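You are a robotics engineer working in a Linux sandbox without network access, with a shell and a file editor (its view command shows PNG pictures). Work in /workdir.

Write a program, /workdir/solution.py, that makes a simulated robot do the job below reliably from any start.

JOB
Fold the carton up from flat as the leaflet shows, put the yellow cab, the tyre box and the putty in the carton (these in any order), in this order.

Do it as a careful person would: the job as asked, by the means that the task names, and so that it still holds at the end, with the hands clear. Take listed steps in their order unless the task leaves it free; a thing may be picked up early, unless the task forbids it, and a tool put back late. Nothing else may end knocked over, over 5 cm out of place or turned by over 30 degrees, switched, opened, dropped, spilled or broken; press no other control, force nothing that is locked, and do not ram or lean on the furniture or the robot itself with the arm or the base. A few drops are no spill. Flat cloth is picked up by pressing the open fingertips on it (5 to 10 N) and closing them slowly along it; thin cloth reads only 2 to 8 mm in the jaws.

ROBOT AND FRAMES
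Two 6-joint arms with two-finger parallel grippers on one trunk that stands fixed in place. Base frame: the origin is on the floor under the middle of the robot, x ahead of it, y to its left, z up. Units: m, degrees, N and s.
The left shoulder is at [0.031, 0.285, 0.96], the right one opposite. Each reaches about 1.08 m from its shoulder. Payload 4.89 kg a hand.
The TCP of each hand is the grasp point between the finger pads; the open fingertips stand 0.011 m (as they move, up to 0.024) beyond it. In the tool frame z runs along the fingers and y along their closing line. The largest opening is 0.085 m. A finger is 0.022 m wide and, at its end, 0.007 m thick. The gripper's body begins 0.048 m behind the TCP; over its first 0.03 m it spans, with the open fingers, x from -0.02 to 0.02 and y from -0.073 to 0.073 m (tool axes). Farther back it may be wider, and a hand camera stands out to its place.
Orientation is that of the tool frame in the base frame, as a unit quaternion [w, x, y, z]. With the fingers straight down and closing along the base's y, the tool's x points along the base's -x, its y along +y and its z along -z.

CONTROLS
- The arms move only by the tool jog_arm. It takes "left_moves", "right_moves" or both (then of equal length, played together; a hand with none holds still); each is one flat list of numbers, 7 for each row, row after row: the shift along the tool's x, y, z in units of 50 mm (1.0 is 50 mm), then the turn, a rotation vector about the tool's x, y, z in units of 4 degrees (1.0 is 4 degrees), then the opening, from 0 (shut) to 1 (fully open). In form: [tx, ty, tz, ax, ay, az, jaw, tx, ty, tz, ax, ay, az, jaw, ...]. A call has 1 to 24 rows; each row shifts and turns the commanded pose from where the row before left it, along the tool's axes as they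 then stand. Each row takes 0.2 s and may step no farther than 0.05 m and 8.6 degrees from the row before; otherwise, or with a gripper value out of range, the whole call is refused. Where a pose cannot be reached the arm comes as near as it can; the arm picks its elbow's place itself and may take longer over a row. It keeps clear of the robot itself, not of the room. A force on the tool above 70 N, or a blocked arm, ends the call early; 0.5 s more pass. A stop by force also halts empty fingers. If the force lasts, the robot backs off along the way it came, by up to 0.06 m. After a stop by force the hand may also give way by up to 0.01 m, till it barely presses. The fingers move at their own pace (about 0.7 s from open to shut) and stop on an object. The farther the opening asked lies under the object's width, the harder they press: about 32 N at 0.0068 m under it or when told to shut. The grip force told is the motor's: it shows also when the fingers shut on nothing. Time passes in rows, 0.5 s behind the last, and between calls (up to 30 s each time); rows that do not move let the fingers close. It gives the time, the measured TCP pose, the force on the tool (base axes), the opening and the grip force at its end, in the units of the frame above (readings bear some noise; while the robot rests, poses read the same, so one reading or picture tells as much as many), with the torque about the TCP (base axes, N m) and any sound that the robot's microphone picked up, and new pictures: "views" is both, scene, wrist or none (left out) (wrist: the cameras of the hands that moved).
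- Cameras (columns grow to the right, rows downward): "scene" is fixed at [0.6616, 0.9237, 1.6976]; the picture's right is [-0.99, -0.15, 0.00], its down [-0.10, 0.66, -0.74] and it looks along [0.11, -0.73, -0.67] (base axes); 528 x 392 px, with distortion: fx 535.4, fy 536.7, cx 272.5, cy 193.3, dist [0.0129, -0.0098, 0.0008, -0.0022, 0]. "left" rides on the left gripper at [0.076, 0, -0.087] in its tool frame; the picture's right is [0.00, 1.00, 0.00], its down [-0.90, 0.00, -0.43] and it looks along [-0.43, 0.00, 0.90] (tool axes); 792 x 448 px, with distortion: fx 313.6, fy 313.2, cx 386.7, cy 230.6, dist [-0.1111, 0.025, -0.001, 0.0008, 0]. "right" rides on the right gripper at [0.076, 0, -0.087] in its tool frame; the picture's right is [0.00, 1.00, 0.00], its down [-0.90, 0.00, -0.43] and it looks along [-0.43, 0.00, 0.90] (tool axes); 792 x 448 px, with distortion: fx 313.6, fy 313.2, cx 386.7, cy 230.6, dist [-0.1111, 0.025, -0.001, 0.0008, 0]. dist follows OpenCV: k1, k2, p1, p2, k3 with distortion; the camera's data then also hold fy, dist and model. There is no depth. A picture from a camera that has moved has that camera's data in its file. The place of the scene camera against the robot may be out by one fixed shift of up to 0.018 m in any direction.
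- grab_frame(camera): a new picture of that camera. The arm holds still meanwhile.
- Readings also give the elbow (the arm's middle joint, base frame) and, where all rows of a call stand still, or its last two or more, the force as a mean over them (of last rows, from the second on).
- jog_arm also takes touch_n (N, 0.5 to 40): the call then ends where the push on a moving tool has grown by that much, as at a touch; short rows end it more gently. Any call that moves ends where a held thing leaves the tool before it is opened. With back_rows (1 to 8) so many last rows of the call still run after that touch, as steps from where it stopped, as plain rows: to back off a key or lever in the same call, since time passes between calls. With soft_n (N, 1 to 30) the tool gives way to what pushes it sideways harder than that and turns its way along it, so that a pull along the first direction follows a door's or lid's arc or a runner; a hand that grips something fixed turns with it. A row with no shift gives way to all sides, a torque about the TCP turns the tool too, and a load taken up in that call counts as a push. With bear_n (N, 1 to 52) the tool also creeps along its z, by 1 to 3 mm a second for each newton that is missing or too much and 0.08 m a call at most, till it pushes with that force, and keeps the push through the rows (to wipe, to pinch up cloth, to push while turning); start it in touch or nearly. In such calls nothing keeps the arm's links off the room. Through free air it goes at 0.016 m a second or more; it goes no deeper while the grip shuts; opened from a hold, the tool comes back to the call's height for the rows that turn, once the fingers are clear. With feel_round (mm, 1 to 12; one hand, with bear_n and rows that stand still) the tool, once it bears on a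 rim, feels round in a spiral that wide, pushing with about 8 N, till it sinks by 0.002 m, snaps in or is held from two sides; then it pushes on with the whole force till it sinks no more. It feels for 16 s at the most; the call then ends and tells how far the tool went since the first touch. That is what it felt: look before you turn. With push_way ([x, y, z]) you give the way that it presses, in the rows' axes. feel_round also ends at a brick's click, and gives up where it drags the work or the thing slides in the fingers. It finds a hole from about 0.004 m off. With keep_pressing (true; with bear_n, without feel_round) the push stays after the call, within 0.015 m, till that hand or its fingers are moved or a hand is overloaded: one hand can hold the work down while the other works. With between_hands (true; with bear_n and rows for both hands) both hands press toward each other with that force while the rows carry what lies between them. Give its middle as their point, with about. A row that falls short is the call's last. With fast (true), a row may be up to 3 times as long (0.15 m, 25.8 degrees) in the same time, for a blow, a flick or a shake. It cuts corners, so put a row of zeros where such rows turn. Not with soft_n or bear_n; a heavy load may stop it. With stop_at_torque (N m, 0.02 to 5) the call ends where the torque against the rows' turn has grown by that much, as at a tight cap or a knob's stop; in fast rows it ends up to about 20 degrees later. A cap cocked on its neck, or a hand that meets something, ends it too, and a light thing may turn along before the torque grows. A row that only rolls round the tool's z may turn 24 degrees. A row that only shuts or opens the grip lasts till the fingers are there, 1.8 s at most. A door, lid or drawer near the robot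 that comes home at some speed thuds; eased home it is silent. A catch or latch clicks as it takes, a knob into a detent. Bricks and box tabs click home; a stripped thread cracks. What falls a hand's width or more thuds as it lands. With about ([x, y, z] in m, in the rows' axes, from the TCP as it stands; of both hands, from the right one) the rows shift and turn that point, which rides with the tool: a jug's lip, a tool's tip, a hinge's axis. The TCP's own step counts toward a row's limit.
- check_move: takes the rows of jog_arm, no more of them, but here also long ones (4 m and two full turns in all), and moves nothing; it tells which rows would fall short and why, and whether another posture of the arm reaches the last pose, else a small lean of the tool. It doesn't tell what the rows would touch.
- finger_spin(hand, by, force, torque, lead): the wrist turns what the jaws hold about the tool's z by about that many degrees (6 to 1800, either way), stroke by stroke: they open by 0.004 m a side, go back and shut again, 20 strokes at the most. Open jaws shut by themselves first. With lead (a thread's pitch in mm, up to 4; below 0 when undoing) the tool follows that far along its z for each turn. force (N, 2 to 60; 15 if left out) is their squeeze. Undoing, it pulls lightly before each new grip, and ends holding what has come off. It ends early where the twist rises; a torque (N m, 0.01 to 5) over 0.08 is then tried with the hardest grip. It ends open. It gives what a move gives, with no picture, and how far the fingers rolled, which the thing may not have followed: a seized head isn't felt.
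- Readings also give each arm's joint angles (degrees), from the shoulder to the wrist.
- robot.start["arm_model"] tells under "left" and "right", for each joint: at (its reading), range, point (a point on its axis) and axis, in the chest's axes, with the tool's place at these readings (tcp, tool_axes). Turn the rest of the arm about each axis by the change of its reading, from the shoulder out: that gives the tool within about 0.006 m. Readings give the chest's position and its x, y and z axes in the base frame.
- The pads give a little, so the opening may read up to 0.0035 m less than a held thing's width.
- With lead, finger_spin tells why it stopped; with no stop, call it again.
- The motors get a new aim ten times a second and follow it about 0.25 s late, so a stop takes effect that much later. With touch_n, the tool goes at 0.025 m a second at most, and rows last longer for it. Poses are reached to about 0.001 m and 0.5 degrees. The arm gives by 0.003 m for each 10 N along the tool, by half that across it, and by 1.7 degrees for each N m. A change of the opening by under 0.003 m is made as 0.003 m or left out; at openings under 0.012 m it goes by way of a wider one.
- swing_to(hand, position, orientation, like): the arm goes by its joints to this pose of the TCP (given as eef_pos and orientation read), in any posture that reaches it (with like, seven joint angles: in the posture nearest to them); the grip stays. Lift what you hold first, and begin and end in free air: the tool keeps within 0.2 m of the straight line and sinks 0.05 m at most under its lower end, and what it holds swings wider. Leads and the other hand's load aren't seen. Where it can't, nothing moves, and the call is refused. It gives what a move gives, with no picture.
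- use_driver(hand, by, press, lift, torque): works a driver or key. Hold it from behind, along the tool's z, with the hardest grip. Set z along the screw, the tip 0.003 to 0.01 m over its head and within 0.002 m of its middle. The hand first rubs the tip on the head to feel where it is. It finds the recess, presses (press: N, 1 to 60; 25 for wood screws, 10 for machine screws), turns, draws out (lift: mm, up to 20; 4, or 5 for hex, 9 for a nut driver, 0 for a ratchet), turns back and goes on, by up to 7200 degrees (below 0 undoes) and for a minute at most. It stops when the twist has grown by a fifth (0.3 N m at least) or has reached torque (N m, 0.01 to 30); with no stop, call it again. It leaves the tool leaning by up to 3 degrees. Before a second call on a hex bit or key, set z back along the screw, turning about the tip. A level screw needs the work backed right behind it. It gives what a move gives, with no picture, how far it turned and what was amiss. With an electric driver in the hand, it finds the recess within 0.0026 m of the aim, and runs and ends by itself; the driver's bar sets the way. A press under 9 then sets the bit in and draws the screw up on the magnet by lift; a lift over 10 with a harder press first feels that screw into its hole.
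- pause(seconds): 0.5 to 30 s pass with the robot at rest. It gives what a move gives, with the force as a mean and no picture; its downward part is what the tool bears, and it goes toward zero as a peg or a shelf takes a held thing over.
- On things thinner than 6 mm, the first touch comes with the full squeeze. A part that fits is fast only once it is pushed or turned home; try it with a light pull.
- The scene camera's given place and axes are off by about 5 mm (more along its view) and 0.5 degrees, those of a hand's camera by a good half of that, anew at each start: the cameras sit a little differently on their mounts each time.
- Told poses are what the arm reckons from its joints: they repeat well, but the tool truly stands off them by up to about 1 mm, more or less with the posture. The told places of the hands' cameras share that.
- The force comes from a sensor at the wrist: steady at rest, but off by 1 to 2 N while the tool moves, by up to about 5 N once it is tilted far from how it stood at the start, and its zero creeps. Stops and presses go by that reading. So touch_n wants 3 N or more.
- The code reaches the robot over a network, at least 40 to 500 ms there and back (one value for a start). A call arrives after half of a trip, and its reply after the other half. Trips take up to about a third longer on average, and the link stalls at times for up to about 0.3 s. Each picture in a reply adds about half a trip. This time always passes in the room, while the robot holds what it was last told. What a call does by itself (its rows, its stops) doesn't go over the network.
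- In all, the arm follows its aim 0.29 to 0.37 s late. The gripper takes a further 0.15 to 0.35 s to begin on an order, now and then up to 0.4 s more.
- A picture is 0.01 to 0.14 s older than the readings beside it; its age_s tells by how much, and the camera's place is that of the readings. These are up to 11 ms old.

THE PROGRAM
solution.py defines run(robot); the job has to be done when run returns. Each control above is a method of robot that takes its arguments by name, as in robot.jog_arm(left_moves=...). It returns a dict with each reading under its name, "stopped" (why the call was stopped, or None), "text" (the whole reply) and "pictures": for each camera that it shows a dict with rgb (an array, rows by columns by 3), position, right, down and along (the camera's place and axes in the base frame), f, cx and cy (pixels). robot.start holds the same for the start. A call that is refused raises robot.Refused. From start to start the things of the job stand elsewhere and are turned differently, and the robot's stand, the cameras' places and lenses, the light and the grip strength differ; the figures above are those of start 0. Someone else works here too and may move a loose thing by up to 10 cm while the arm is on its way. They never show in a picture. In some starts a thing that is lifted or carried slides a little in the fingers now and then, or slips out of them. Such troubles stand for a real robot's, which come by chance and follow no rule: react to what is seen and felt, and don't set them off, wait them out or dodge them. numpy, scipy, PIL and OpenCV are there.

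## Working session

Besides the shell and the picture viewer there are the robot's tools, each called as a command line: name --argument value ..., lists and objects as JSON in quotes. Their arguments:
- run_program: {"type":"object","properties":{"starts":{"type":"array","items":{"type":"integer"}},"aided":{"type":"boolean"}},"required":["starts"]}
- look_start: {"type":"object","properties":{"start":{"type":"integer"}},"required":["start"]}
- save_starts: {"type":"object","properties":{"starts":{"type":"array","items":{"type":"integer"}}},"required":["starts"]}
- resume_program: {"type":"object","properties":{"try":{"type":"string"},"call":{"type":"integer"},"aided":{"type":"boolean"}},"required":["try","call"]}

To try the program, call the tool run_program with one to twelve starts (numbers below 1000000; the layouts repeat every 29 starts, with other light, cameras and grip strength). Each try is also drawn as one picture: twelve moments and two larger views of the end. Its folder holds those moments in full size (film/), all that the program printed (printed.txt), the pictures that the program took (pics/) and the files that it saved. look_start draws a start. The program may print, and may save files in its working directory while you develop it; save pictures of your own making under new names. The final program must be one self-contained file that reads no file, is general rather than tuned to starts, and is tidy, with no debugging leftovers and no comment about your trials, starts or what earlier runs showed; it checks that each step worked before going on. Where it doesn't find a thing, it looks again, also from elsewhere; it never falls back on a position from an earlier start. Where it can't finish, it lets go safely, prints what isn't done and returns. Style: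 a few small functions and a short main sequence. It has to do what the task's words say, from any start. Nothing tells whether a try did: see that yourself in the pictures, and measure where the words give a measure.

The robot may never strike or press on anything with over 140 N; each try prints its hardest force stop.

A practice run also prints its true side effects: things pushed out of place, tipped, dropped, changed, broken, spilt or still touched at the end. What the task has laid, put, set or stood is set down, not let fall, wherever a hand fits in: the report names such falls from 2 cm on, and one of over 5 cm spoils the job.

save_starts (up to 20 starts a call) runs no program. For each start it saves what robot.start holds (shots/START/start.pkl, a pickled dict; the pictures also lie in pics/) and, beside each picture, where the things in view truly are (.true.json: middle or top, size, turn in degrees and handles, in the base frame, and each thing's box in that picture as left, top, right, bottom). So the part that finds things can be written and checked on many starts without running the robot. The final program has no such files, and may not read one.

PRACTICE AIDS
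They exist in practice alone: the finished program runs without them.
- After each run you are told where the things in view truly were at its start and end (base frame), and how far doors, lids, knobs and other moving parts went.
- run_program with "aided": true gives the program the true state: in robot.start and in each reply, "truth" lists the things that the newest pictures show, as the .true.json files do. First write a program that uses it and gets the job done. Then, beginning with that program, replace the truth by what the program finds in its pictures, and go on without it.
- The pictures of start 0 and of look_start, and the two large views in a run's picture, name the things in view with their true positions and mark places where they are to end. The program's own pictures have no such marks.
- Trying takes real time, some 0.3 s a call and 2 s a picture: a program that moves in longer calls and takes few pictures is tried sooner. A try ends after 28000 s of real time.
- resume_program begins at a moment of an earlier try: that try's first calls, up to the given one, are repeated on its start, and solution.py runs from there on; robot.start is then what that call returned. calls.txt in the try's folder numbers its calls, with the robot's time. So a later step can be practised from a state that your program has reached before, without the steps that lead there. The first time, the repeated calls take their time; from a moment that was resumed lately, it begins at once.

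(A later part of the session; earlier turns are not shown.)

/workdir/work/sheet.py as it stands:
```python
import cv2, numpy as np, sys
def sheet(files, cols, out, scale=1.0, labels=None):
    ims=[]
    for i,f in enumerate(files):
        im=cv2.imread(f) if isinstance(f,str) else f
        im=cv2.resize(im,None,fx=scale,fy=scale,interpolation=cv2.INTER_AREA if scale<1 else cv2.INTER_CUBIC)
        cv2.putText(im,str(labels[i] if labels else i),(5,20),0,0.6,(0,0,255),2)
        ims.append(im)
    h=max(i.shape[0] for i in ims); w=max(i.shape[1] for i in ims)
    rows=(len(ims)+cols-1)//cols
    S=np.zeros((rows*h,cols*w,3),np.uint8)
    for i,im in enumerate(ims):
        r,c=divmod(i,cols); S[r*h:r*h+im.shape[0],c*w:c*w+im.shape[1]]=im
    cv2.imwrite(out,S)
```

View /workdir/work/rect.png

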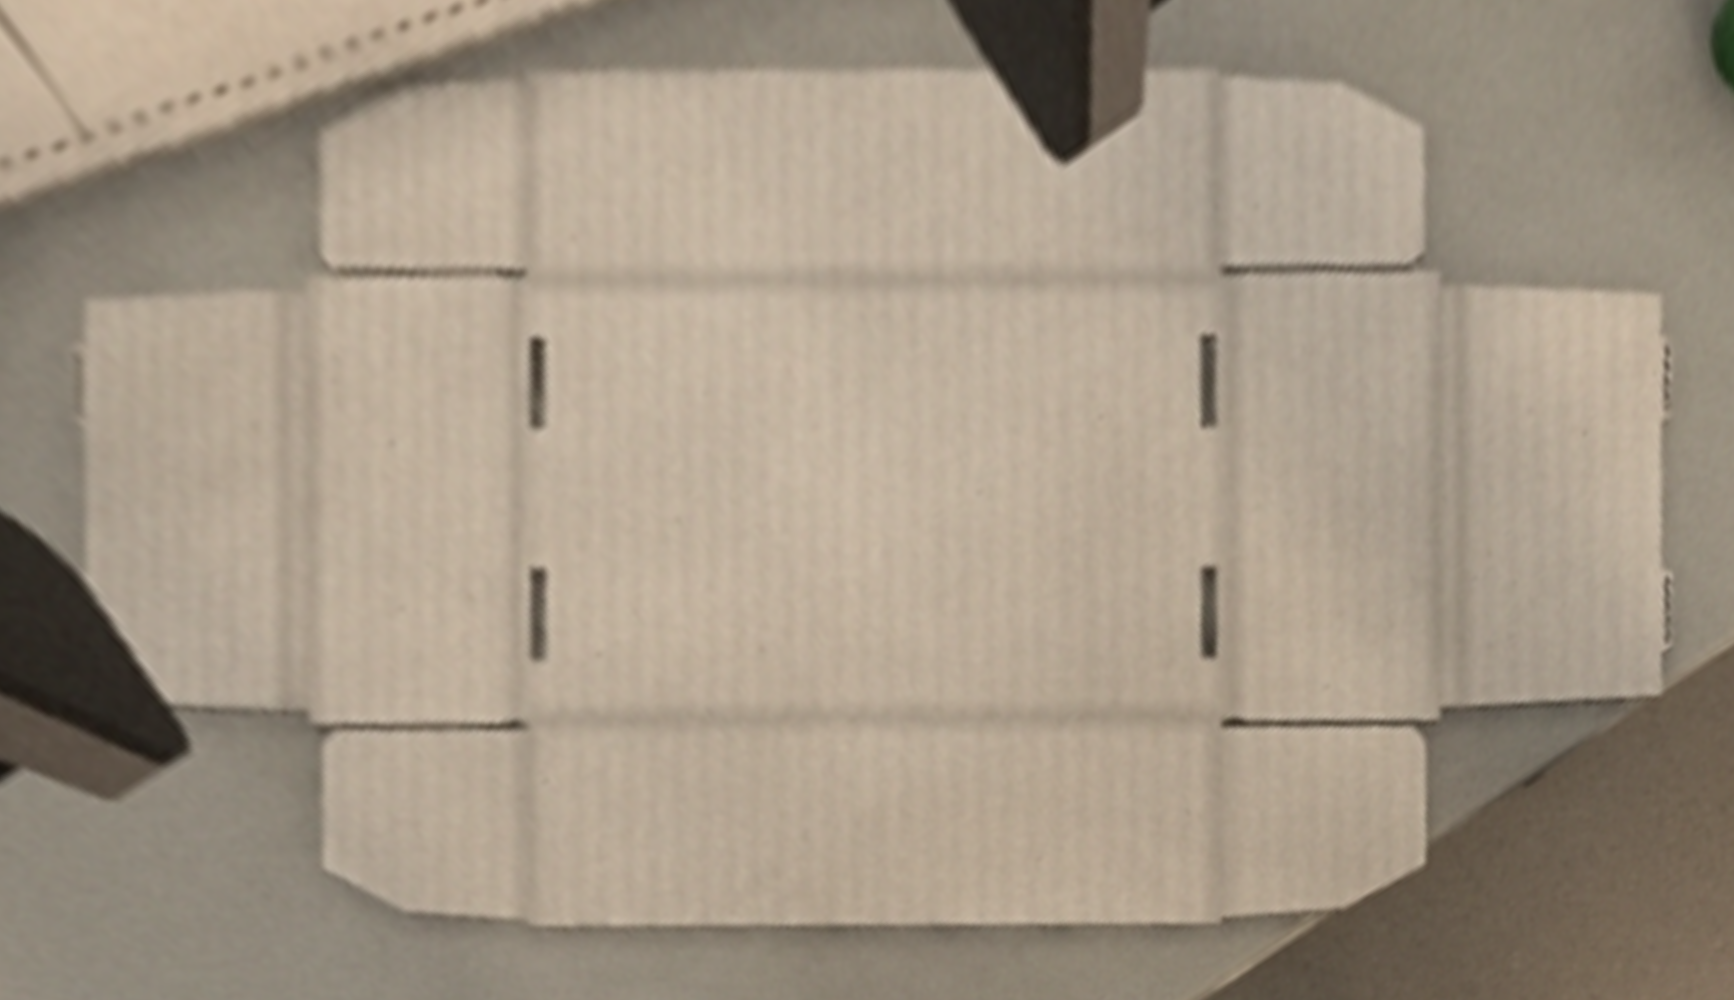

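```bash
cd /workdir/work; cat > lib.py <<'E'
import numpy as np, cv2, re, pickle, os
from scipy.spatial.transform import Rotation as Rot
np.set_printoptions(precision=4,suppress=True,linewidth=200)
TABLE=0.74
def unit(v): v=np.array(v,float); return v/np.linalg.norm(v)
def rot(ax,deg): return Rot.from_rotvec(unit(ax)*np.radians(deg)).as_matrix()
DOWN=np.diag([-1.,1,-1])
def pose_of(r, hand):
    w,x,y,z = r[hand+'_orientation']
    return np.array(r[hand+'_eef_pos'],float), Rot.from_quat([x,y,z,w]).as_matrix()
def axes(z,x):
    z=unit(z); x=unit(np.array(x,float)-z*(z@np.array(x,float))); return np.c_[x,np.cross(z,x),z]
def line(a,b,step=0.04,turn=7,n=None):
    (p0,R0,j0),(p1,R1,j1)=a,b
    rv=Rot.from_matrix(R0.T@R1).as_rotvec()
    n=n or int(max(1,np.ceil(np.linalg.norm(p1-p0)/step),np.ceil(np.degrees(np.linalg.norm(rv))/turn)))
    return [(p0+(p1-p0)*k/n,R0@Rot.from_rotvec(rv*k/n).as_matrix(),j1) for k in range(1,n+1)]
class Rig:
    def __init__(s,robot):
        s.robot=robot; s.r=robot.start; s.T={}; s.n=0
        s.cmd={h:(*pose_of(s.r,h),1.0 if s.r[h+'_grip_width']>0.08 else (0.0 if s.r[h+'_grip_width']<0.003 else s.r[h+'_grip_width']/0.085)) for h in('left','right')}
        s.note()
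    def note(s):
        s.fresh=set()
        for t in s.r.get('truth') or []:
            s.T[t['name']]=t; s.fresh.add(t['name'])
    def sync(s,h): s.cmd[h]=(*pose_of(s.r,h),s.cmd[h][2])
    def play(s,left=None,right=None,views='none',**kw):
        P={h:list(p) for h,p in(('left',left),('right',right)) if p}
        n=max(map(len,P.values()))
        for h in P: P[h]+= [P[h][-1]]*(n-len(P[h]))
        for i in range(0,n,24):
            a={}
            for h in P:
                rows=[];p0,R0,_=s.cmd[h]
                for p,R,j in P[h][i:i+24]:
                    rows+=[*(R0.T@(p-p0)/0.05),*(np.degrees(Rot.from_matrix(R0.T@R).as_rotvec())/4),j]; p0,R0=p,R
                a[h+'_moves']=[round(float(v),5) for v in rows]
            s.r=s.robot.jog_arm(**a,views=views if i+24>=n else 'none',**kw); s.note(); s.n+=1
            for h in P: s.cmd[h]=P[h][i:i+24][-1]
            if s.r['stopped'] or 'bear_n' in kw or 'soft_n' in kw:
                for h in P: s.sync(h)
                if s.r['stopped']: break
        return s.r
    def path(s,h,goals,step=0.04,turn=7):
        out=[];a=s.cmd[h]
        for g in goals: out+=line(a,g,step,turn); a=g
        return out
    def go(s,h,*goals,step=0.04,turn=7,**kw): return s.play(**{h:s.path(h,goals,step,turn)},**kw)
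    def both(s,L,R,step=0.04,turn=7,**kw): return s.play(s.path('left',L,step,turn),s.path('right',R,step,turn),**kw)
    def frame(s):
        c=s.T['carton']; a=(c['yaw']%180)-90
        e=[]
        for n,sg in(('carton left inner wall',1),('carton right inner wall',1),('carton left outer wall',1),('carton right outer wall',1)):
            if n in s.fresh:
                d=np.array(s.T[n]['pivot'])-c['centre']; e.append(np.degrees(np.arctan2(d[1],d[0]))%180-90)
        if e and abs(np.mean(e)-a)<0.8: a=np.mean(e)
        s.o=np.array([*c['centre'][:2],TABLE]); s.F=rot([0,0,1],a); s.yaw=a
    def at(s,tip,R,jaw=0.0,off=(0,0,0.024)):
        R=s.F@R
        return (s.o+s.F@(np.array(tip,float)/1000)-R@np.array(off),R,jaw)
    def tip(s,h,off=(0,0,0.024)):
        p,R=pose_of(s.r,h); return s.F.T@(p+R@np.array(off)-s.o)*1000
    def parts(s):
        c=s.T['carton']; out={}
        for n in s.fresh:
            t=s.T[n]
            if 'pivot' in t:
                d=s.F.T@(np.array(t['pivot'])-c['centre'])
                w=n.split()
                if w[-1]=='ear': k='e'+('L' if d[1]>0 else 'R')+('B' if d[0]>0 else 'F')
                elif w[1] in('front','back'): k='w'+('B' if d[0]>0 else 'F')
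                else:
                    sign=1 if (w[1]=='right')==(np.sin(np.radians(c['yaw']))>0) else -1
                    k=('L' if sign>0 else 'R')+{'outer':'1','wall':'2','inner':'3'}[w[2]]
                out[k]=t['now']
        return dict(sorted(out.items()))
    def log(s,tag,*hands):
        r=s.r; m=f"[{s.n}] {tag} t={r['clock']}"
        for h in hands:
            m+=f" | {h[0].upper()} tip {np.round(s.tip(h),1)} F {np.round(s.F.T@np.array(r[h+'_ft_force']),1)} w {r[h+'_grip_width']*1000:.1f}"
        if r['stopped']: m+=' STOP '+str(r['stopped'])[:150]
        known=('clock','left_','right_','chest','left joints','right joints','truth')
        ex=[l for l in r['text'].split('\n') if not l.startswith(known) and l.strip() and l.strip()!=str(r['stopped']).strip()]
        if ex: m+=' EX '+' / '.join(ex)[:300]
        if 'carton' in s.fresh:
            c=s.T['carton']; m+=f"\n      C {np.round(s.F.T@(np.array(c['centre'])-s.o)*1000)} yaw {c['yaw']%180-90-s.yaw:.0f} tilt {c['tilt']} "+' '.join(f'{k}={v:.0f}' for k,v in s.parts().items())
        print(m)
E
cat > mk.sh <<'E'
#!/bin/bash
cat /workdir/work/lib.py "$@" > /workdir/solution.py
E
chmod +x mk.sh
cat > e1.py <<'E'
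def run(robot):
    g=Rig(robot); g.frame(); print(g.o,g.yaw)
    RH=rot([1,0,0],30)@rot([0,0,1],90)@DOWN
    RW=rot([1,0,0],-15)@DOWN
    g.both([g.at([-145,40,100],DOWN)],[g.at([20,-50,100],RH)])
    g.both([g.at([-145,40,15],DOWN)],[g.at([20,-50,20],RH)],views='both'); g.log('pre','left','right')
    g.go('right',g.at([20,-50,-5],RH),touch_n=4,step=0.003); g.log('touch','right')
    g.play(right=[g.cmd['right']]*3); g.log('still','right')
    g.play(right=[g.cmd['right']]*6,bear_n=15,keep_pressing=True); g.log('bear','right')
    g.go('left',g.at([-145,40,-5],DOWN),touch_n=4,step=0.002); g.log('touch','left','right')
    g.play(left=[g.cmd['left']]*3); g.log('still','left')
    z=g.tip('left')[2]
    g.go('left',g.at([-145,40,z+1.0],DOWN)); g.log('up','left')
    g.go('left',g.at([-130,40,z+1.0],DOWN),touch_n=5,step=0.001,views='both'); g.log('edge','left','right')
    x=g.tip('left')[0]
    for a in (3,6,10,15,20,25):
        d=63.5*(1-np.cos(np.radians(a))); h=63.5*np.sin(np.radians(a))
        g.go('left',g.at([x+d+0.5,40,z+1+h],DOWN),step=0.002,views='both'); g.log('arc %d'%a,'left','right')
E
./mk.sh e1.py
```

```text
(no output)
```

run_program --starts '[9]' --aided true

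```text
start 9: the program ran to its end; ended at 33 s after 15 calls; force stops 0; side effects: spares is still touched; picture: runs/004_start9/film.png
truly, at the start (base frame, m): carton middle [0.761, 0.04, 0.741], turned -85.0 degrees; yellow cab middle [0.935, -0.376, 0.767], turned 93.0 degrees; carton inside top [0.765, 0.04, 0.743], turned -85.0 degrees; tyre box middle [0.698, -0.318, 0.758], turned -69.0 degrees; putty middle [0.895, -0.157, 0.759], turned 13.0 degrees; carton left front ear middle [0.653, 0.166, 0.741], turned to 0.0 degrees (shut 90.0, open 0.0); carton front wall middle [0.663, 0.031, 0.741], turned to 0.0 degrees (shut 90.0, open 0.0); carton right front ear middle [0.676, -0.103, 0.741], turned to 0.0 degrees (shut 90.0, open 0.0); carton right inner wall middle [0.778, -0.169, 0.741], turned to 0.0 degrees (shut 90.0, open 0.0); carton left wall top middle [0.747, 0.214, 0.741], turned to 0.0 degrees (shut 90.0, open 0.0); carton left outer wall middle [0.749, 0.179, 0.741], turned to 0.0 degrees (shut 90.0, open 0.0); carton left inner wall middle [0.744, 0.248, 0.741], turned to 0.0 degrees (shut 90.0, open 0.0); carton right wall top middle [0.775, -0.135, 0.741], turned to 0.0 degrees (shut 90.0, open 0.0); carton right outer wall middle [0.772, -0.1, 0.741], turned to 0.0 degrees (shut 90.0, open 0.0)
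truly, at the end (base frame, m): carton middle [0.764, 0.043, 0.741], turned -86.0 degrees; yellow cab middle [0.935, -0.376, 0.767], turned 93.0 degrees; carton inside top [0.768, 0.043, 0.743], turned -86.0 degrees; tyre box middle [0.698, -0.318, 0.758], turned -69.0 degrees; putty middle [0.895, -0.157, 0.759], turned 13.0 degrees; carton front wall middle [0.666, 0.036, 0.742], turned to 0.0 degrees (shut 90.0, open 0.0); carton right outer wall middle [0.773, -0.097, 0.742], turned to 0.0 degrees (shut 90.0, open 0.0); carton back wall middle [0.862, 0.049, 0.742], turned to 0.0 degrees (shut 90.0, open 0.0); carton right back ear middle [0.869, -0.085, 0.742], turned to 0.0 degrees (shut 90.0, open 0.0); carton right wall top middle [0.775, -0.132, 0.742], turned to -0.0 degrees (shut 90.0, open 0.0); carton left front ear middle [0.658, 0.171, 0.742], turned to 0.0 degrees (shut 90.0, open 0.0); carton right front ear middle [0.676, -0.098, 0.742], turned to 0.0 degrees (shut 90.0, open 0.0); carton right inner wall middle [0.778, -0.166, 0.742], turned to -0.0 degrees (shut 90.0, open 0.0); carton left outer wall middle [0.754, 0.182, 0.741], turned to -0.0 degrees (shut 90.0, open 0.0); carton left wall top middle [0.752, 0.217, 0.741], turned to 0.0 degrees (shut 90.0, open 0.0); carton left back ear middle [0.851, 0.184, 0.742], turned to 0.0 degrees (shut 90.0, open 0.0)
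truly, parts that move: carton left front ear turns from 90 (shut) to 0 (open) degrees: 0 at the start, 0 to 0 on the way, 0 at the end; carton front wall turns from 90 (shut) to 0 (open) degrees: 0 at the start, 0 to 0 on the way, 0 at the end; carton right front ear turns from 90 (shut) to 0 (open) degrees: 0 at the start, 0 to 0 on the way, 0 at the end; carton right inner wall turns from 90 (shut) to 0 (open) degrees: 0 at the start, 0 to 0 on the way, -0 at the end; carton left wall top turns from 90 (shut) to 0 (open) degrees: 0 at the start, 0 to 0 on the way, 0 at the end; carton left outer wall turns from 90 (shut) to 0 (open) degrees: 0 at the start, 0 to 0 on the way, -0 at the end; carton left inner wall turns from 90 (shut) to 0 (open) degrees: 0 at the start, 0 to 0 on the way, -0 at the end; carton right wall top turns from 90 (shut) to 0 (open) degrees: 0 at the start, 0 to 0 on the way, -0 at the end
0 L1=0 L2=0 L3=0 R1=0 R2=-0 R3=-0 eLB=0 eLF=0 eRB=0 eRF=0 wB=0 wF=0
[6] touch t=15.5 | L tip [-146.2   39.9    0.1] F [-0.3  0.2  0. ] w 0.0 | R tip [ 21.3 -48.5   6.1] F [ 1.1 -6.  13.5] w 0.0 STOP stopped in row 11 (left hand): the force on the tool changed by as much as was asked; the commanded pose now lies on the row's line, as far along as t
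      C [1. 1. 1.] yaw 0 tilt 0 L1=0 L2=0 L3=-0 R1=0 R2=-0 R3=-0 eLB=0 eLF=0 eRB=0 eRF=0 wB=0 wF=0
[7] still t=17.1 | L tip [-145.4   39.2    0.2] F [-0.3 -0.1  0. ] w 0.0
      C [1. 1. 1.] yaw 0 tilt 0 L1=-0 L2=0 L3=-0 R1=0 R2=-0 R3=-0 eLB=0 eLF=0 eRB=0 eRF=0 wB=0 wF=0
[8] up t=18.4 | L tip [-144.5   39.7    0.5] F [-0.7  0.2 -0.3] w 0.0
      C [1. 1. 1.] yaw 0 tilt 0 L1=-0 L2=0 L3=-0 R1=0 R2=-0 R3=-0 eLB=0 eLF=0 eRB=0 eRF=0 wB=0 wF=0
[9] edge t=21.3 | L tip [-138.    40.2    1.3] F [-0.7 -0.2 -0.9] w 0.0 | R tip [ 22.4 -47.7   6.1] F [ 1.1 -3.7 15.2] w 0.0 STOP stopped in row 11 (left hand): the force on the tool changed by as much as was asked; the commanded pose now lies on the row's line, as far along as t
      C [3. 3. 1.] yaw -1 tilt 0 L1=0 L2=0 R1=0 R2=-0 R3=-0 eLB=0 eLF=0 eRB=0 eRF=0 wB=0 wF=0
[10] arc 3 t=23.1 | L tip [-136.8   39.6    4.6] F [-0.8  0.5 -1. ] w 0.0 | R tip [ 22.4 -47.7   6.1] F [ 1.3 -3.8 15.1] w 0.0
      C [3. 3. 1.] yaw -1 tilt 0 L1=0 L2=0 R1=0 R2=-0 R3=-0 eLB=0 eLF=0 eRB=0 eRF=0 wB=0 wF=0
[11] arc 6 t=24.8 | L tip [-137.4   39.8    7.8] F [-0.9  0.3 -1. ] w 0.0 | R tip [ 22.4 -47.7   6.1] F [ 1.2 -3.7 15.2] w 0.0
      C [3. 3. 1.] yaw -1 tilt 0 L1=0 L2=0 R1=0 R2=-0 R3=-0 eLB=0 eLF=0 eRB=0 eRF=0 wB=0 wF=0
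[12] arc 10 t=26.8 | L tip [-136.7   39.4   12.3] F [-0.3  0.4 -0.8] w 0.0 | R tip [ 22.4 -47.7   6.1] F [ 1.1 -3.9 15.3] w 0.0
      C [3. 3. 1.] yaw -1 tilt 0 L1=0 L2=0 R1=0 R2=-0 R3=-0 eLB=0 eLF=0 eRB=0 eRF=0 wB=0 wF=0
[13] arc 15 t=28.8 | L tip [-135.1   40.1   17.3] F [-0.7  0.6 -1.1] w 0.0 | R tip [ 22.4 -47.7   6.1] F [ 1.4 -4.  15.1] w 0.0
      C [3. 3. 1.] yaw -1 tilt 0 L1=-0 L2=0 R1=0 R2=-0 R3=-0 eLB=0 eLF=0 eRB=0 eRF=0 wB=0 wF=0
[14] arc 20 t=30.8 | L tip [-133.8   40.    22.7] F [-1.   0.1 -1. ] w 0.0 | R tip [ 22.4 -47.7   6.1] F [ 1.1 -3.8 14.8] w 0.0
      C [3. 3. 1.] yaw -1 tilt 0 L1=-0 L2=0 R1=0 R2=-0 R3=-0 eLB=0 eLF=0 eRB=0 eRF=0 wB=0 wF=0
[15] arc 25 t=32.8 | L tip [-131.4   39.7   27.9] F [-0.9  0.3 -0.6] w 0.0 | R tip [ 22.4 -47.6   6.1] F [ 1.1 -3.5 15. ] w 0.0
      C [3. 3. 1.] yaw -1 tilt 0 L1=-0 L2=0 R1=0 R2=-0 R3=-0 eLB=0 eLF=0 eRB=0 eRF=0 wB=0 wF=0
```

```bash
cd /workdir; d=$(ls -d runs/* | tail -1); echo $d; cat $d/printed.txt
```

```text
runs/004_start9
[0.761 0.04  0.74 ] 4.808127831332488
[2] pre t=5.5 | L tip [-145.    39.7   15.2] F [-0.6  0.7  0.4] w 0.0 | R tip [ 20.5 -50.5  20.1] F [ 1.6 -0.4  0.3] w 0.0
      C [0. 0. 1.] yaw 0 tilt 0 L1=0 L2=0 L3=0 R1=0 R2=0 R3=0 eLB=0 eLF=0 eRB=0 eRF=0 wB=0 wF=0
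[3] touch t=8.3 | R tip [ 20.8 -50.1   6.5] F [ 1.7 -0.6  1.1] w 0.0 STOP stopped in row 7 (right hand): the force on the tool changed by as much as was asked; the commanded pose now lies on the row's line, as far along as t
      C [0. 0. 1.] yaw 0 tilt 0 L1=0 L2=-0 L3=-0 R1=0 R2=-0 R3=-0 eLB=0 eLF=0 eRB=0 eRF=0 wB=0 wF=0
[4] still t=10.0 | R tip [ 20.8 -50.1   6.6] F [ 1.6 -0.7  0.8] w 0.0
      C [0. 0. 1.] yaw 0 tilt 0 L1=0 L2=-0 L3=-0 R1=0 R2=-0 R3=-0 eLB=0 eLF=0 eRB=0 eRF=0 wB=-0 wF=0
[5] bear t=12.3 | R tip [ 21.3 -48.7   6.1] F [ 0.7 -6.4 13.3] w 0.0
      C [1. 1. 1.] yaw 0 tilt 0 L1=0 L2=0 L3=0 R1=0 R2=-0 R3=-0 eLB=0 eLF=0 eRB=0 eRF=0 wB=0 wF=0
[6] touch t=15.5 | L tip [-146.2   39.9    0.1] F [-0.3  0.2  0. ] w 0.0 | R tip [ 21.3 -48.5   6.1] F [ 1.1 -6.  13.5] w 0.0 STOP stopped in row 11 (left hand): the force on the tool changed by as much as was asked; the commanded pose now lies on the row's line, as far along as t
      C [1. 1. 1.] yaw 0 tilt 0 L1=0 L2=0 L3=-0 R1=0 R2=-0 R3=-0 eLB=0 eLF=0 eRB=0 eRF=0 wB=0 wF=0
[7] still t=17.1 | L tip [-145.4   39.2    0.2] F [-0.3 -0.1  0. ] w 0.0
      C [1. 1. 1.] yaw 0 tilt 0 L1=-0 L2=0 L3=-0 R1=0 R2=-0 R3=-0 eLB=0 eLF=0 eRB=0 eRF=0 wB=0 wF=0
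[8] up t=18.4 | L tip [-144.5   39.7    0.5] F [-0.7  0.2 -0.3] w 0.0
      C [1. 1. 1.] yaw 0 tilt 0 L1=-0 L2=0 L3=-0 R1=0 R2=-0 R3=-0 eLB=0 eLF=0 eRB=0 eRF=0 wB=0 wF=0
[9] edge t=21.3 | L tip [-138.    40.2    1.3] F [-0.7 -0.2 -0.9] w 0.0 | R tip [ 22.4 -47.7   6.1] F [ 1.1 -3.7 15.2] w 0.0 STOP stopped in row 11 (left hand): the force on the tool changed by as much as was asked; the commanded pose now lies on the row's line, as far along as t
      C [3. 3. 1.] yaw -1 tilt 0 L1=0 L2=0 R1=0 R2=-0 R3=-0 eLB=0 eLF=0 eRB=0 eRF=0 wB=0 wF=0
[10] arc 3 t=23.1 | L tip [-136.8   39.6    4.6] F [-0.8  0.5 -1. ] w 0.0 | R tip [ 22.4 -47.7   6.1] F [ 1.3 -3.8 15.1] w 0.0
      C [3. 3. 1.] yaw -1 tilt 0 L1=0 L2=0 R1=0 R2=-0 R3=-0 eLB=0 eLF=0 eRB=0 eRF=0 wB=0 wF=0
[11] arc 6 t=24.8 | L tip [-137.4   39.8    7.8] F [-0.9  0.3 -1. ] w 0.0 | R tip [ 22.4 -47.7   6.1] F [ 1.2 -3.7 15.2] w 0.0
      C [3. 3. 1.] yaw -1 tilt 0 L1=0 L2=0 R1=0 R2=-0 R3=-0 eLB=0 eLF=0 eRB=0 eRF=0 wB=0 wF=0
[12] arc 10 t=26.8 | L tip [-136.7   39.4   12.3] F [-0.3  0.4 -0.8] w 0.0 | R tip [ 22.4 -47.7   6.1] F [ 1.1 -3.9 15.3] w 0.0
      C [3. 3. 1.] yaw -1 tilt 0 L1=0 L2=0 R1=0 R2=-0 R3=-0 eLB=0 eLF=0 eRB=0 eRF=0 wB=0 wF=0
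[13] arc 15 t=28.8 | L tip [-135.1   40.1   17.3] F [-0.7  0.6 -1.1] w 0.0 | R tip [ 22.4 -47.7   6.1] F [ 1.4 -4.  15.1] w 0.0
      C [3. 3. 1.] yaw -1 tilt 0 L1=-0 L2=0 R1=0 R2=-0 R3=-0 eLB=0 eLF=0 eRB=0 eRF=0 wB=0 wF=0
[14] arc 20 t=30.8 | L tip [-133.8   40.    22.7] F [-1.   0.1 -1. ] w 0.0 | R tip [ 22.4 -47.7   6.1] F [ 1.1 -3.8 14.8] w 0.0
      C [3. 3. 1.] yaw -1 tilt 0 L1=-0 L2=0 R1=0 R2=-0 R3=-0 eLB=0 eLF=0 eRB=0 eRF=0 wB=0 wF=0
[15] arc 25 t=32.8 | L tip [-131.4   39.7   27.9] F [-0.9  0.3 -0.6] w 0.0 | R tip [ 22.4 -47.6   6.1] F [ 1.1 -3.5 15. ] w 0.0
      C [3. 3. 1.] yaw -1 tilt 0 L1=-0 L2=0 R1=0 R2=-0 R3=-0 eLB=0 eLF=0 eRB=0 eRF=0 wB=0 wF=0
```

```bash
cd /workdir/work; python3 - <<'E'
s=open('lib.py').read()
s=s.replace("        print(m)\n","        out(m)\n").replace("def unit(v)","def out(*a):\n    with open('log.txt','a') as f: print(*a,file=f)\ndef unit(v)",1).replace("str(r['stopped'])[:150]","str(r['stopped'])[:s.verbose]").replace("s.T={}; s.n=0","s.T={}; s.n=0; s.verbose=60")
s=s.replace("out={}\n        for n in s.fresh","res={}\n        for n in s.fresh").replace("out[k]=t['now']","res[k]=t['now']").replace("sorted(out.items())","sorted(res.items())").replace("out=[];a=s.cmd[h]","res=[];a=s.cmd[h]").replace("out+=line(a,g,step,turn); a=g\n        return out","res+=line(a,g,step,turn); a=g\n        return res")
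open('lib.py','w').write(s)
E
cat > last.sh <<'E'
#!/bin/bash
d=$(ls -d /workdir/runs/* | tail -1); echo $d; cat $d/log.txt 2>/dev/null || ls $d
E
chmod +x last.sh
cat > e1.py <<'E'
def run(robot):
    g=Rig(robot); g.frame(); g.verbose=500
    out(g.r['text'][:100]); out(g.r['stopped'])
    g.log('start','left','right')
    x,y,z=g.tip('left')
    g.go('left',g.at([x+1.5,y,z],DOWN),step=0.001); g.log('preload','left','right')
    for a in (3,6,10,15,20,25):
        d=63.5*(1-np.cos(np.radians(a))); h=63.5*np.sin(np.radians(a))
        g.go('left',g.at([x+d+2,y,z+h],DOWN),step=0.002,views='both' if a==25 else 'none'); g.log('arc %d'%a,'left','right')
E
./mk.sh e1.py
```

```text
(no output)
```

resume_program --try "runs/004_start9" --call 9 --aided true

```text
start 9: the program ran to its end; ended at 33 s after 7 calls; force stops 0; side effects: spares is still touched; picture: runs/005_start9/film.png
truly, at the start (base frame, m): carton middle [0.761, 0.04, 0.741], turned -85.0 degrees; yellow cab middle [0.935, -0.376, 0.767], turned 93.0 degrees; carton inside top [0.765, 0.04, 0.743], turned -85.0 degrees; tyre box middle [0.698, -0.318, 0.758], turned -69.0 degrees; putty middle [0.895, -0.157, 0.759], turned 13.0 degrees; carton left front ear middle [0.653, 0.166, 0.741], turned to 0.0 degrees (shut 90.0, open 0.0); carton front wall middle [0.663, 0.031, 0.741], turned to 0.0 degrees (shut 90.0, open 0.0); carton right front ear middle [0.676, -0.103, 0.741], turned to 0.0 degrees (shut 90.0, open 0.0); carton right inner wall middle [0.778, -0.169, 0.741], turned to 0.0 degrees (shut 90.0, open 0.0); carton left wall top middle [0.747, 0.214, 0.741], turned to 0.0 degrees (shut 90.0, open 0.0); carton left outer wall middle [0.749, 0.179, 0.741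], turned to 0.0 degrees (shut 90.0, open 0.0); carton left inner wall middle [0.744, 0.248, 0.741], turned to 0.0 degrees (shut 90.0, open 0.0); carton right wall top middle [0.775, -0.135, 0.741], turned to 0.0 degrees (shut 90.0, open 0.0); carton right outer wall middle [0.772, -0.1, 0.741], turned to 0.0 degrees (shut 90.0, open 0.0)
truly, at the end (base frame, m): carton middle [0.764, 0.043, 0.741], turned -86.0 degrees; yellow cab middle [0.935, -0.376, 0.767], turned 93.0 degrees; carton inside top [0.768, 0.043, 0.743], turned -86.0 degrees; tyre box middle [0.698, -0.318, 0.758], turned -69.0 degrees; putty middle [0.895, -0.157, 0.759], turned 13.0 degrees; carton front wall middle [0.666, 0.036, 0.742], turned to 1.2 degrees (shut 90.0, open 0.0); carton right outer wall middle [0.773, -0.097, 0.742], turned to 0.0 degrees (shut 90.0, open 0.0); carton back wall middle [0.862, 0.049, 0.742], turned to 0.0 degrees (shut 90.0, open 0.0); carton right back ear middle [0.869, -0.085, 0.742], turned to 0.0 degrees (shut 90.0, open 0.0); carton right wall top middle [0.775, -0.132, 0.742], turned to -0.0 degrees (shut 90.0, open 0.0); carton left front ear middle [0.658, 0.171, 0.742], turned to 0.0 degrees (shut 90.0, open 0.0); carton right front ear middle [0.676, -0.098, 0.742], turned to 0.0 degrees (shut 90.0, open 0.0); carton right inner wall middle [0.778, -0.166, 0.742], turned to -0.0 degrees (shut 90.0, open 0.0); carton left outer wall middle [0.755, 0.182, 0.742], turned to 0.0 degrees (shut 90.0, open 0.0); carton left wall top middle [0.752, 0.217, 0.742], turned to 0.0 degrees (shut 90.0, open 0.0); carton left back ear middle [0.852, 0.184, 0.742], turned to 0.0 degrees (shut 90.0, open 0.0)
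truly, parts that move: carton left front ear turns from 90 (shut) to 0 (open) degrees: 0 at the start, 0 to 0 on the way, 0 at the end; carton front wall turns from 90 (shut) to 0 (open) degrees: 0 at the start, 0 to 1.7 on the way, 1.2 at the end; carton right front ear turns from 90 (shut) to 0 (open) degrees: 0 at the start, 0 to 0 on the way, 0 at the end; carton right inner wall turns from 90 (shut) to 0 (open) degrees: 0 at the start, 0 to 0 on the way, -0 at the end; carton left wall top turns from 90 (shut) to 0 (open) degrees: 0 at the start, 0 to 0 on the way, 0 at the end; carton left outer wall turns from 90 (shut) to 0 (open) degrees: 0 at the start, 0 to 0 on the way, 0 at the end; carton left inner wall turns from 90 (shut) to 0 (open) degrees: 0 at the start, 0 to 0 on the way, 0 at the end; carton right wall top turns from 90 (shut) to 0 (open) degrees: 0 at the start, 0 to 0 on the way, -0 at the end
```

```bash
/workdir/work/last.sh
```

```text
/workdir/runs/005_start9
clock: 21.3
left_eef_pos: [0.6206, 0.0685, 0.7653]
left_orientation: [-0.003, -0.041, 0.999, -0.001]
stopped in row 11 (left hand): the force on the tool changed by as much as was asked; the commanded pose now lies on the row's line, as far along as the tool got
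[0] start t=21.3 | L tip [-141.6   34.8    1.3] F [-0.7 -0.3 -0.9] w 0.0 | R tip [ 19.9 -49.9   6.2] F [ 1.2 -3.7 15.2] w 0.0 STOP stopped in row 11 (left hand): the force on the tool changed by as much as was asked; the commanded pose now lies on the row's line, as far along as the tool got
      C [0. 0. 1.] yaw 0 tilt 0 L1=0 L2=0 R1=0 R2=-0 R3=-0 eLB=0 eLF=0 eRB=0 eRF=0 wB=0 wF=0
[1] preload t=23.1 | L tip [-140.5   34.6    0.7] F [-3.1  0.9 -0.8] w 0.0 | R tip [ 19.9 -49.9   6.2] F [ 1.5 -3.8 14.9] w 0.0
      C [0. 0. 1.] yaw 0 tilt 0 L1=0 L2=0 R1=0 R2=-0 R3=-0 eLB=0 eLF=0 eRB=0 eRF=0 wB=0 wF=0
[2] arc 3 t=24.5 | L tip [-140.5   34.2    3.6] F [-3.8 -0.2 -1.1] w 0.0 | R tip [ 20.  -49.9   6.2] F [ 1.5 -3.5 14.9] w 0.0
      C [0. 0. 1.] yaw 0 tilt 0 L1=0 L2=0 R1=0 R2=-0 R3=-0 eLB=0 eLF=0 eRB=0 eRF=0 wB=0 wF=2
[3] arc 6 t=26.0 | L tip [-139.2   33.9    7.8] F [-1.1  0.4 -0.5] w 0.0 | R tip [ 20.  -49.9   6.2] F [ 1.3 -3.9 15.1] w 0.0
      C [0. 0. 1.] yaw 0 tilt 0 L1=0 L2=0 R1=0 R2=-0 R3=-0 eLB=0 eLF=0 eRB=0 eRF=0 wB=0 wF=1
[4] arc 10 t=27.7 | L tip [-139.1   34.6   12.3] F [-0.4  0.3 -1.2] w 0.0 | R tip [ 20.  -49.9   6.2] F [ 1.1 -3.5 14.6] w 0.0
      C [0. 0. 1.] yaw 0 tilt 0 L1=0 L2=0 R1=0 R2=-0 R3=-0 eLB=0 eLF=0 eRB=0 eRF=0 wB=0 wF=1
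[5] arc 15 t=29.5 | L tip [-137.4   34.8   17.5] F [-0.9  0.7 -0.6] w 0.0 | R tip [ 20.  -49.8   6.2] F [ 1.5 -3.8 15.1] w 0.0
      C [0. 0. 1.] yaw 0 tilt 0 L1=0 L2=0 R1=0 R2=-0 R3=-0 eLB=0 eLF=0 eRB=0 eRF=0 wB=0 wF=1
[6] arc 20 t=31.1 | L tip [-135.7   34.7   23. ] F [-0.6  0.3 -0.9] w 0.0 | R tip [ 20.  -49.8   6.2] F [ 1.  -3.5 15.2] w 0.0
      C [0. 0. 1.] yaw 0 tilt 0 L1=0 L2=0 R1=0 R2=-0 R3=-0 eLB=0 eLF=0 eRB=0 eRF=0 wB=0 wF=1
[7] arc 25 t=32.7 | L tip [-133.5   34.5   27.9] F [-0.8  0.3 -0.2] w 0.0 | R tip [ 20.  -49.8   6.2] F [ 1.4 -3.7 15.1] w 0.0
      C [0. 0. 1.] yaw 0 tilt 0 L1=0 L2=0 R1=0 R2=-0 R3=-0 eLB=0 eLF=0 eRB=0 eRF=0 wB=0 wF=1
```

```bash
cd /workdir/work; cat > e1.py <<'E'
def run(robot):
    g=Rig(robot); g.frame(); g.verbose=500
    g.play(right=[g.cmd['right']]*5,bear_n=25,keep_pressing=True); g.log('bear','right')
    x,y,z=g.tip('left')
    g.go('left',g.at([x,y,0.3],DOWN)); g.log('low','left')
    g.play(left=[g.cmd['left']]*5,bear_n=7,push_way=[-1,0,0]); g.log('preload','left','right')
    for a in range(4):
        x,y,z=g.tip('left')
        g.go('left',g.at([x,y,z+6],DOWN),step=0.001,bear_n=7,push_way=[-1,0,0],views='both' if a==3 else 'none'); g.log('lift %d'%a,'left','right')
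E
./mk.sh e1.py
```

```text
(no output)
```

resume_program --try "runs/004_start9" --call 9 --aided true

```text
start 9: the program ran to its end; ended at 37 s after 7 calls; force stops 0; side effects: spares is still touched; picture: runs/006_start9/film.png
truly, at the start (base frame, m): carton middle [0.761, 0.04, 0.741], turned -85.0 degrees; yellow cab middle [0.935, -0.376, 0.767], turned 93.0 degrees; carton inside top [0.765, 0.04, 0.743], turned -85.0 degrees; tyre box middle [0.698, -0.318, 0.758], turned -69.0 degrees; putty middle [0.895, -0.157, 0.759], turned 13.0 degrees; carton left front ear middle [0.653, 0.166, 0.741], turned to 0.0 degrees (shut 90.0, open 0.0); carton front wall middle [0.663, 0.031, 0.741], turned to 0.0 degrees (shut 90.0, open 0.0); carton right front ear middle [0.676, -0.103, 0.741], turned to 0.0 degrees (shut 90.0, open 0.0); carton right inner wall middle [0.778, -0.169, 0.741], turned to 0.0 degrees (shut 90.0, open 0.0); carton left wall top middle [0.747, 0.214, 0.741], turned to 0.0 degrees (shut 90.0, open 0.0); carton left outer wall middle [0.749, 0.179, 0.741], turned to 0.0 degrees (shut 90.0, open 0.0); carton left inner wall middle [0.744, 0.248, 0.741], turned to 0.0 degrees (shut 90.0, open 0.0); carton right wall top middle [0.775, -0.135, 0.741], turned to 0.0 degrees (shut 90.0, open 0.0); carton right outer wall middle [0.772, -0.1, 0.741], turned to 0.0 degrees (shut 90.0, open 0.0)
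truly, at the end (base frame, m): carton middle [0.765, 0.044, 0.741], turned -87.0 degrees; yellow cab middle [0.935, -0.376, 0.767], turned 93.0 degrees; carton inside top [0.769, 0.044, 0.743], turned -87.0 degrees; tyre box middle [0.698, -0.318, 0.758], turned -69.0 degrees; putty middle [0.895, -0.157, 0.759], turned 13.0 degrees; carton front wall middle [0.667, 0.039, 0.742], turned to 0.9 degrees (shut 90.0, open 0.0); carton right outer wall middle [0.773, -0.096, 0.742], turned to 0.0 degrees (shut 90.0, open 0.0); carton back wall middle [0.863, 0.05, 0.742], turned to 0.0 degrees (shut 90.0, open 0.0); carton right back ear middle [0.87, -0.085, 0.742], turned to 0.0 degrees (shut 90.0, open 0.0); carton left front ear middle [0.661, 0.173, 0.742], turned to 0.0 degrees (shut 90.0, open 0.0); carton right wall top middle [0.775, -0.13, 0.742], turned to -0.0 degrees (shut 90.0, open 0.0); carton right front ear middle [0.676, -0.096, 0.742], turned to 0.0 degrees (shut 90.0, open 0.0); carton right inner wall middle [0.777, -0.165, 0.742], turned to -0.0 degrees (shut 90.0, open 0.0); carton left outer wall middle [0.758, 0.184, 0.742], turned to 0.0 degrees (shut 90.0, open 0.0); carton left wall top middle [0.756, 0.219, 0.742], turned to 0.0 degrees (shut 90.0, open 0.0); carton left back ear middle [0.854, 0.184, 0.742], turned to 0.0 degrees (shut 90.0, open 0.0)
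truly, parts that move: carton left front ear turns from 90 (shut) to 0 (open) degrees: 0 at the start, 0 to 0 on the way, 0 at the end; carton front wall turns from 90 (shut) to 0 (open) degrees: 0 at the start, 0 to 4.1 on the way, 0.9 at the end; carton right front ear turns from 90 (shut) to 0 (open) degrees: 0 at the start, 0 to 0 on the way, 0 at the end; carton right inner wall turns from 90 (shut) to 0 (open) degrees: 0 at the start, 0 to 0 on the way, -0 at the end; carton left wall top turns from 90 (shut) to 0 (open) degrees: 0 at the start, 0 to 0 on the way, 0 at the end; carton left outer wall turns from 90 (shut) to 0 (open) degrees: 0 at the start, 0 to 0 on the way, 0 at the end; carton left inner wall turns from 90 (shut) to 0 (open) degrees: 0 at the start, 0 to 0 on the way, 0 at the end; carton right wall top turns from 90 (shut) to 0 (open) degrees: 0 at the start, 0 to 0 on the way, -0 at the end
```

```bash
/workdir/work/last.sh
```

```text
/workdir/runs/006_start9
[1] bear t=23.7 | R tip [ 20.1 -49.6   6. ] F [-2.9 -8.9 23.2] w 0.0
      C [0. 0. 1.] yaw 0 tilt 0 L1=0 L2=0 R1=0 R2=-0 R3=-0 eLB=0 eLF=0 eRB=0 eRF=0 wB=0 wF=0
[2] low t=24.9 | L tip [-141.9   34.    -0.1] F [-0.7  0.4 -0.1] w 0.0
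      C [0. 0. 1.] yaw 0 tilt 0 L1=0 L2=0 R1=0 R2=-0 R3=-0 eLB=0 eLF=0 eRB=0 eRF=0 wB=0 wF=0
[3] preload t=26.9 | L tip [-139.6   34.7    0.2] F [-7.3  2.4  1.8] w 0.0 | R tip [ 20.6 -49.3   6.2] F [ 0.6 -8.1 22.4] w 0.0
      C [1. 1. 1.] yaw 0 tilt 0 L1=0 L2=0 R1=0 R2=-0 R3=-0 eLB=0 eLF=0 eRB=0 eRF=0 wB=0 wF=-0
[4] lift 0 t=29.3 | L tip [-138.8   35.2    4.6] F [-5.9  2.6 -2.1] w 0.0 | R tip [ 20.9 -49.    6.2] F [ 1.2 -7.4 22.6] w 0.0
      C [1. 1. 1.] yaw -1 tilt 0 L1=0 L2=0 R1=0 R2=-0 R3=-0 eLB=0 eLF=0 eRB=0 eRF=0 wB=0 wF=4
[5] lift 1 t=31.8 | L tip [-129.9   33.9   12.5] F [-1.1  0.3 -0.9] w 0.0 | R tip [ 21.  -48.8   6.1] F [ 1.6 -6.9 24.3] w 0.0
      C [1. 1. 1.] yaw -1 tilt 0 L1=0 L2=0 R1=0 R2=-0 R3=-0 eLB=0 eLF=0 eRB=0 eRF=0 wB=0 wF=1
[6] lift 2 t=34.2 | L tip [-121.1   34.6   19.2] F [-1.3  0.1 -0.6] w 0.0 | R tip [ 21.  -48.8   6.1] F [ 1.7 -6.7 24.4] w 0.0
      C [1. 1. 1.] yaw -1 tilt 0 L1=0 L2=0 R1=0 R2=-0 R3=-0 eLB=0 eLF=0 eRB=0 eRF=0 wB=0 wF=1
[7] lift 3 t=36.7 | L tip [-112.6   34.    25.6] F [-1.   0.6 -0.6] w 0.0 | R tip [ 21.  -48.7   6.1] F [ 1.5 -6.5 24.2] w 0.0
      C [1. 1. 1.] yaw -1 tilt 0 L1=0 L2=0 R1=0 R2=-0 R3=-0 eLB=0 eLF=0 eRB=0 eRF=0 wB=0 wF=1
```

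```bash
cd /workdir/work; ls ../runs/006_start9/pics; python3 -c "
from sheet import *
a=cv2.imread('../runs/004_start9/pics/002_left.png') 
import glob
print(sorted(glob.glob('../runs/004_start9/pics/*left.png')))
f=sorted(glob.glob('../runs/004_start9/pics/*left.png'))
b=cv2.imread(f[2]); c=cv2.imread('../runs/003_start0/pics/002_left.png')
g=lambda im:(255*(im/255.)**0.55).astype(np.uint8)
sheet([g(b),g(cv2.resize(b[220:400,230:548],None,fx=2.49,fy=2.49,interpolation=cv2.INTER_CUBIC)),g(cv2.resize(c[260:440,100:418],None,fx=2.49,fy=2.49,interpolation=cv2.INTER_CUBIC)),g(cv2.imread(f[2].replace('left','right')))],2,'v.png')
"
```

```text
014_left.json
014_left.png
014_scene.json
014_scene.png
023_left.json
023_left.png
023_scene.json
023_scene.png
['../runs/004_start9/pics/000_left.png', '../runs/004_start9/pics/002_left.png', '../runs/004_start9/pics/011_left.png', '../runs/004_start9/pics/012_left.png', '../runs/004_start9/pics/013_left.png', '../runs/004_start9/pics/014_left.png', '../runs/004_start9/pics/015_left.png', '../runs/004_start9/pics/016_left.png', '../runs/004_start9/pics/017_left.png'][ WARN:0@0.073] global loadsave.cpp:275 findDecoder imread_('../runs/004_start9/pics/011_right.png'): can't open/read file: check file path/integrity
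Traceback (most recent call last):
  File "<string>", line 9, in <module>
    sheet([g(b),g(cv2.resize(b[220:400,230:548],None,fx=2.49,fy=2.49,interpolation=cv2.INTER_CUBIC)),g(cv2.resize(c[260:440,100:418],None,fx=2.49,fy=2.49,interpolation=cv2.INTER_CUBIC)),g(cv2.imread(f[2].replace('left','right')))],2,'v.png')
                                                                                                                                                                                          ~^^^^^^^^^^^^^^^^^^^^^^^^^^^^^^^^^^^^^^^^^^
  File "<string>", line 8, in <lambda>
    g=lambda im:(255*(im/255.)**0.55).astype(np.uint8)
                      ~~^~~~~
TypeError: unsupported operand type(s) for /: 'NoneType' and 'float'
```

View /workdir/work/v.png

```text
The path /workdir/work/v.png does not exist. Please provide a valid path.
```

```bash
cd /workdir/work; python3 -c "
from sheet import *
b=cv2.imread('../runs/004_start9/pics/011_left.png'); c=cv2.imread('../runs/003_start0/pics/002_left.png')
g=lambda im:(255*(im/255.)**0.55).astype(np.uint8)
sheet([g(b),g(cv2.resize(b[220:400,230:548],None,fx=2.49,fy=2.49,interpolation=cv2.INTER_CUBIC)),g(cv2.resize(c[260:440,100:418],None,fx=2.49,fy=2.49,interpolation=cv2.INTER_CUBIC)),g(cv2.imread('../runs/004_start9/pics/002_right.png'))],2,'v.png')
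"
```

```text
(no output)
```

View /workdir/work/v.png

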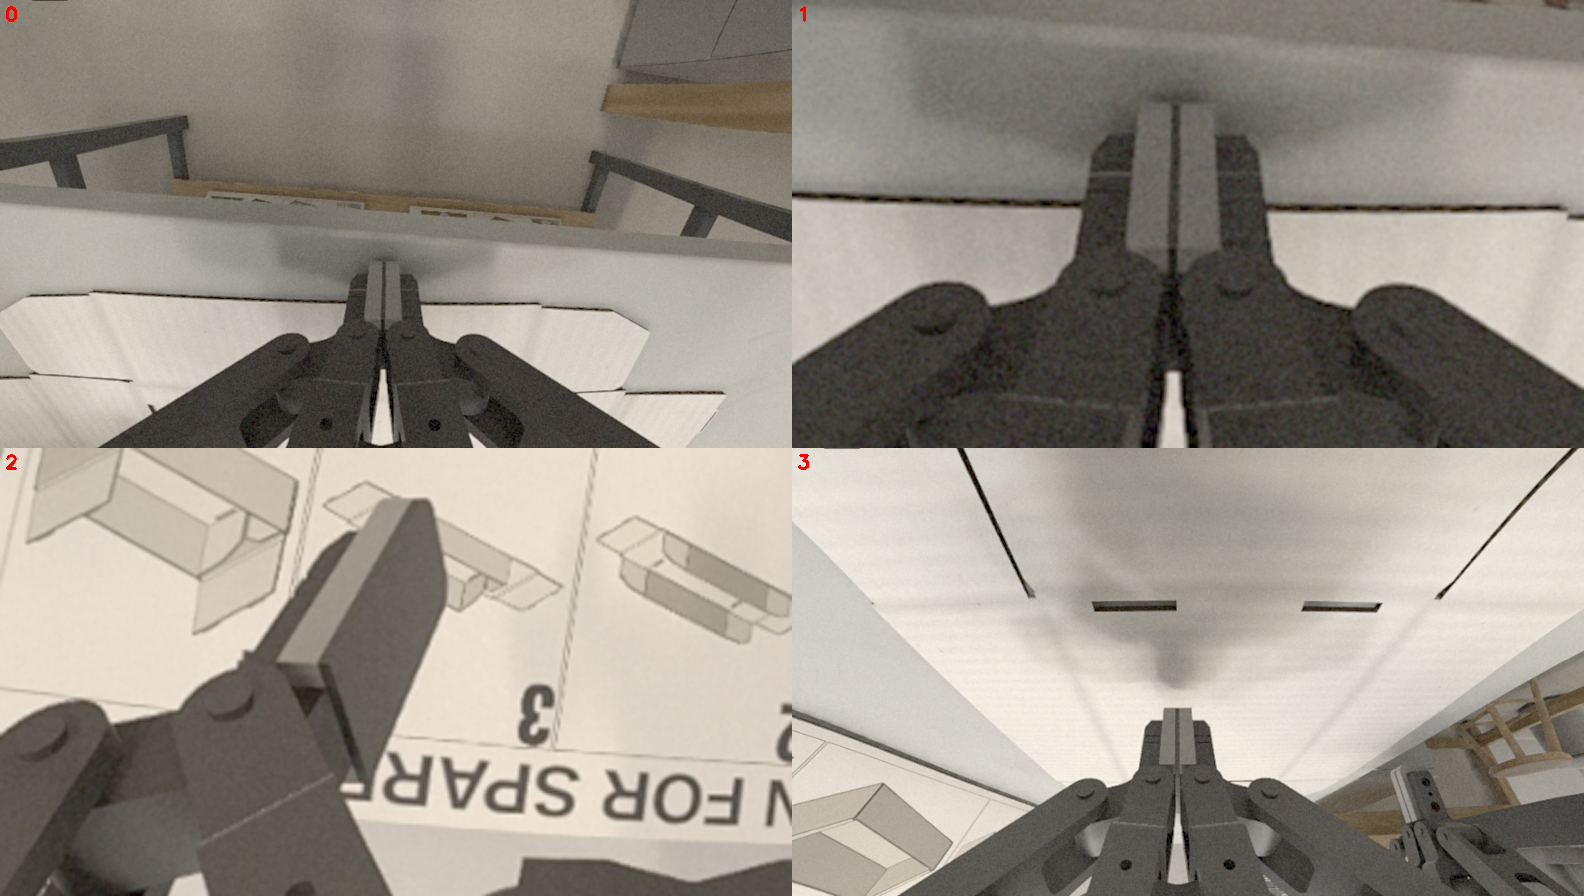

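```bash
cd /workdir/work; cat > e1.py <<'E'
def run(robot):
    g=Rig(robot); g.frame()
    g.play(right=[g.cmd['right']]*5,bear_n=25,keep_pressing=True); g.log('bear','right')
    R=rot([0,1,0],-6)@rot([0,0,1],-90)@DOWN; off=(0,-0.0425,0.011)
    Y=50
    g.go('left',g.at([-150,60,50],DOWN),g.at([-136,Y,30],R,1.0,off),g.at([-136,Y,8],R,1.0,off))
    g.go('left',g.at([-136,Y,-5],R,1.0,off),touch_n=4,step=0.002); out(g.tip('left',off)); g.log('low','left')
    way=[float(v) for v in R.T@[1,0,0]]
    g.play(left=[g.cmd['left']]*8,bear_n=7,push_way=way,views='wrist'); out(g.tip('left',off)); g.log('preload','left','right')
    for a in range(5):
        x,y,z=g.tip('left',off)
        g.go('left',g.at([x,y,z+6],R,1.0,off),step=0.001,bear_n=7,push_way=way,views='both' if a==4 else 'none'); out(g.tip('left',off)); g.log('lift %d'%a,'left','right')
E
./mk.sh e1.py
```

```text
(no output)
```

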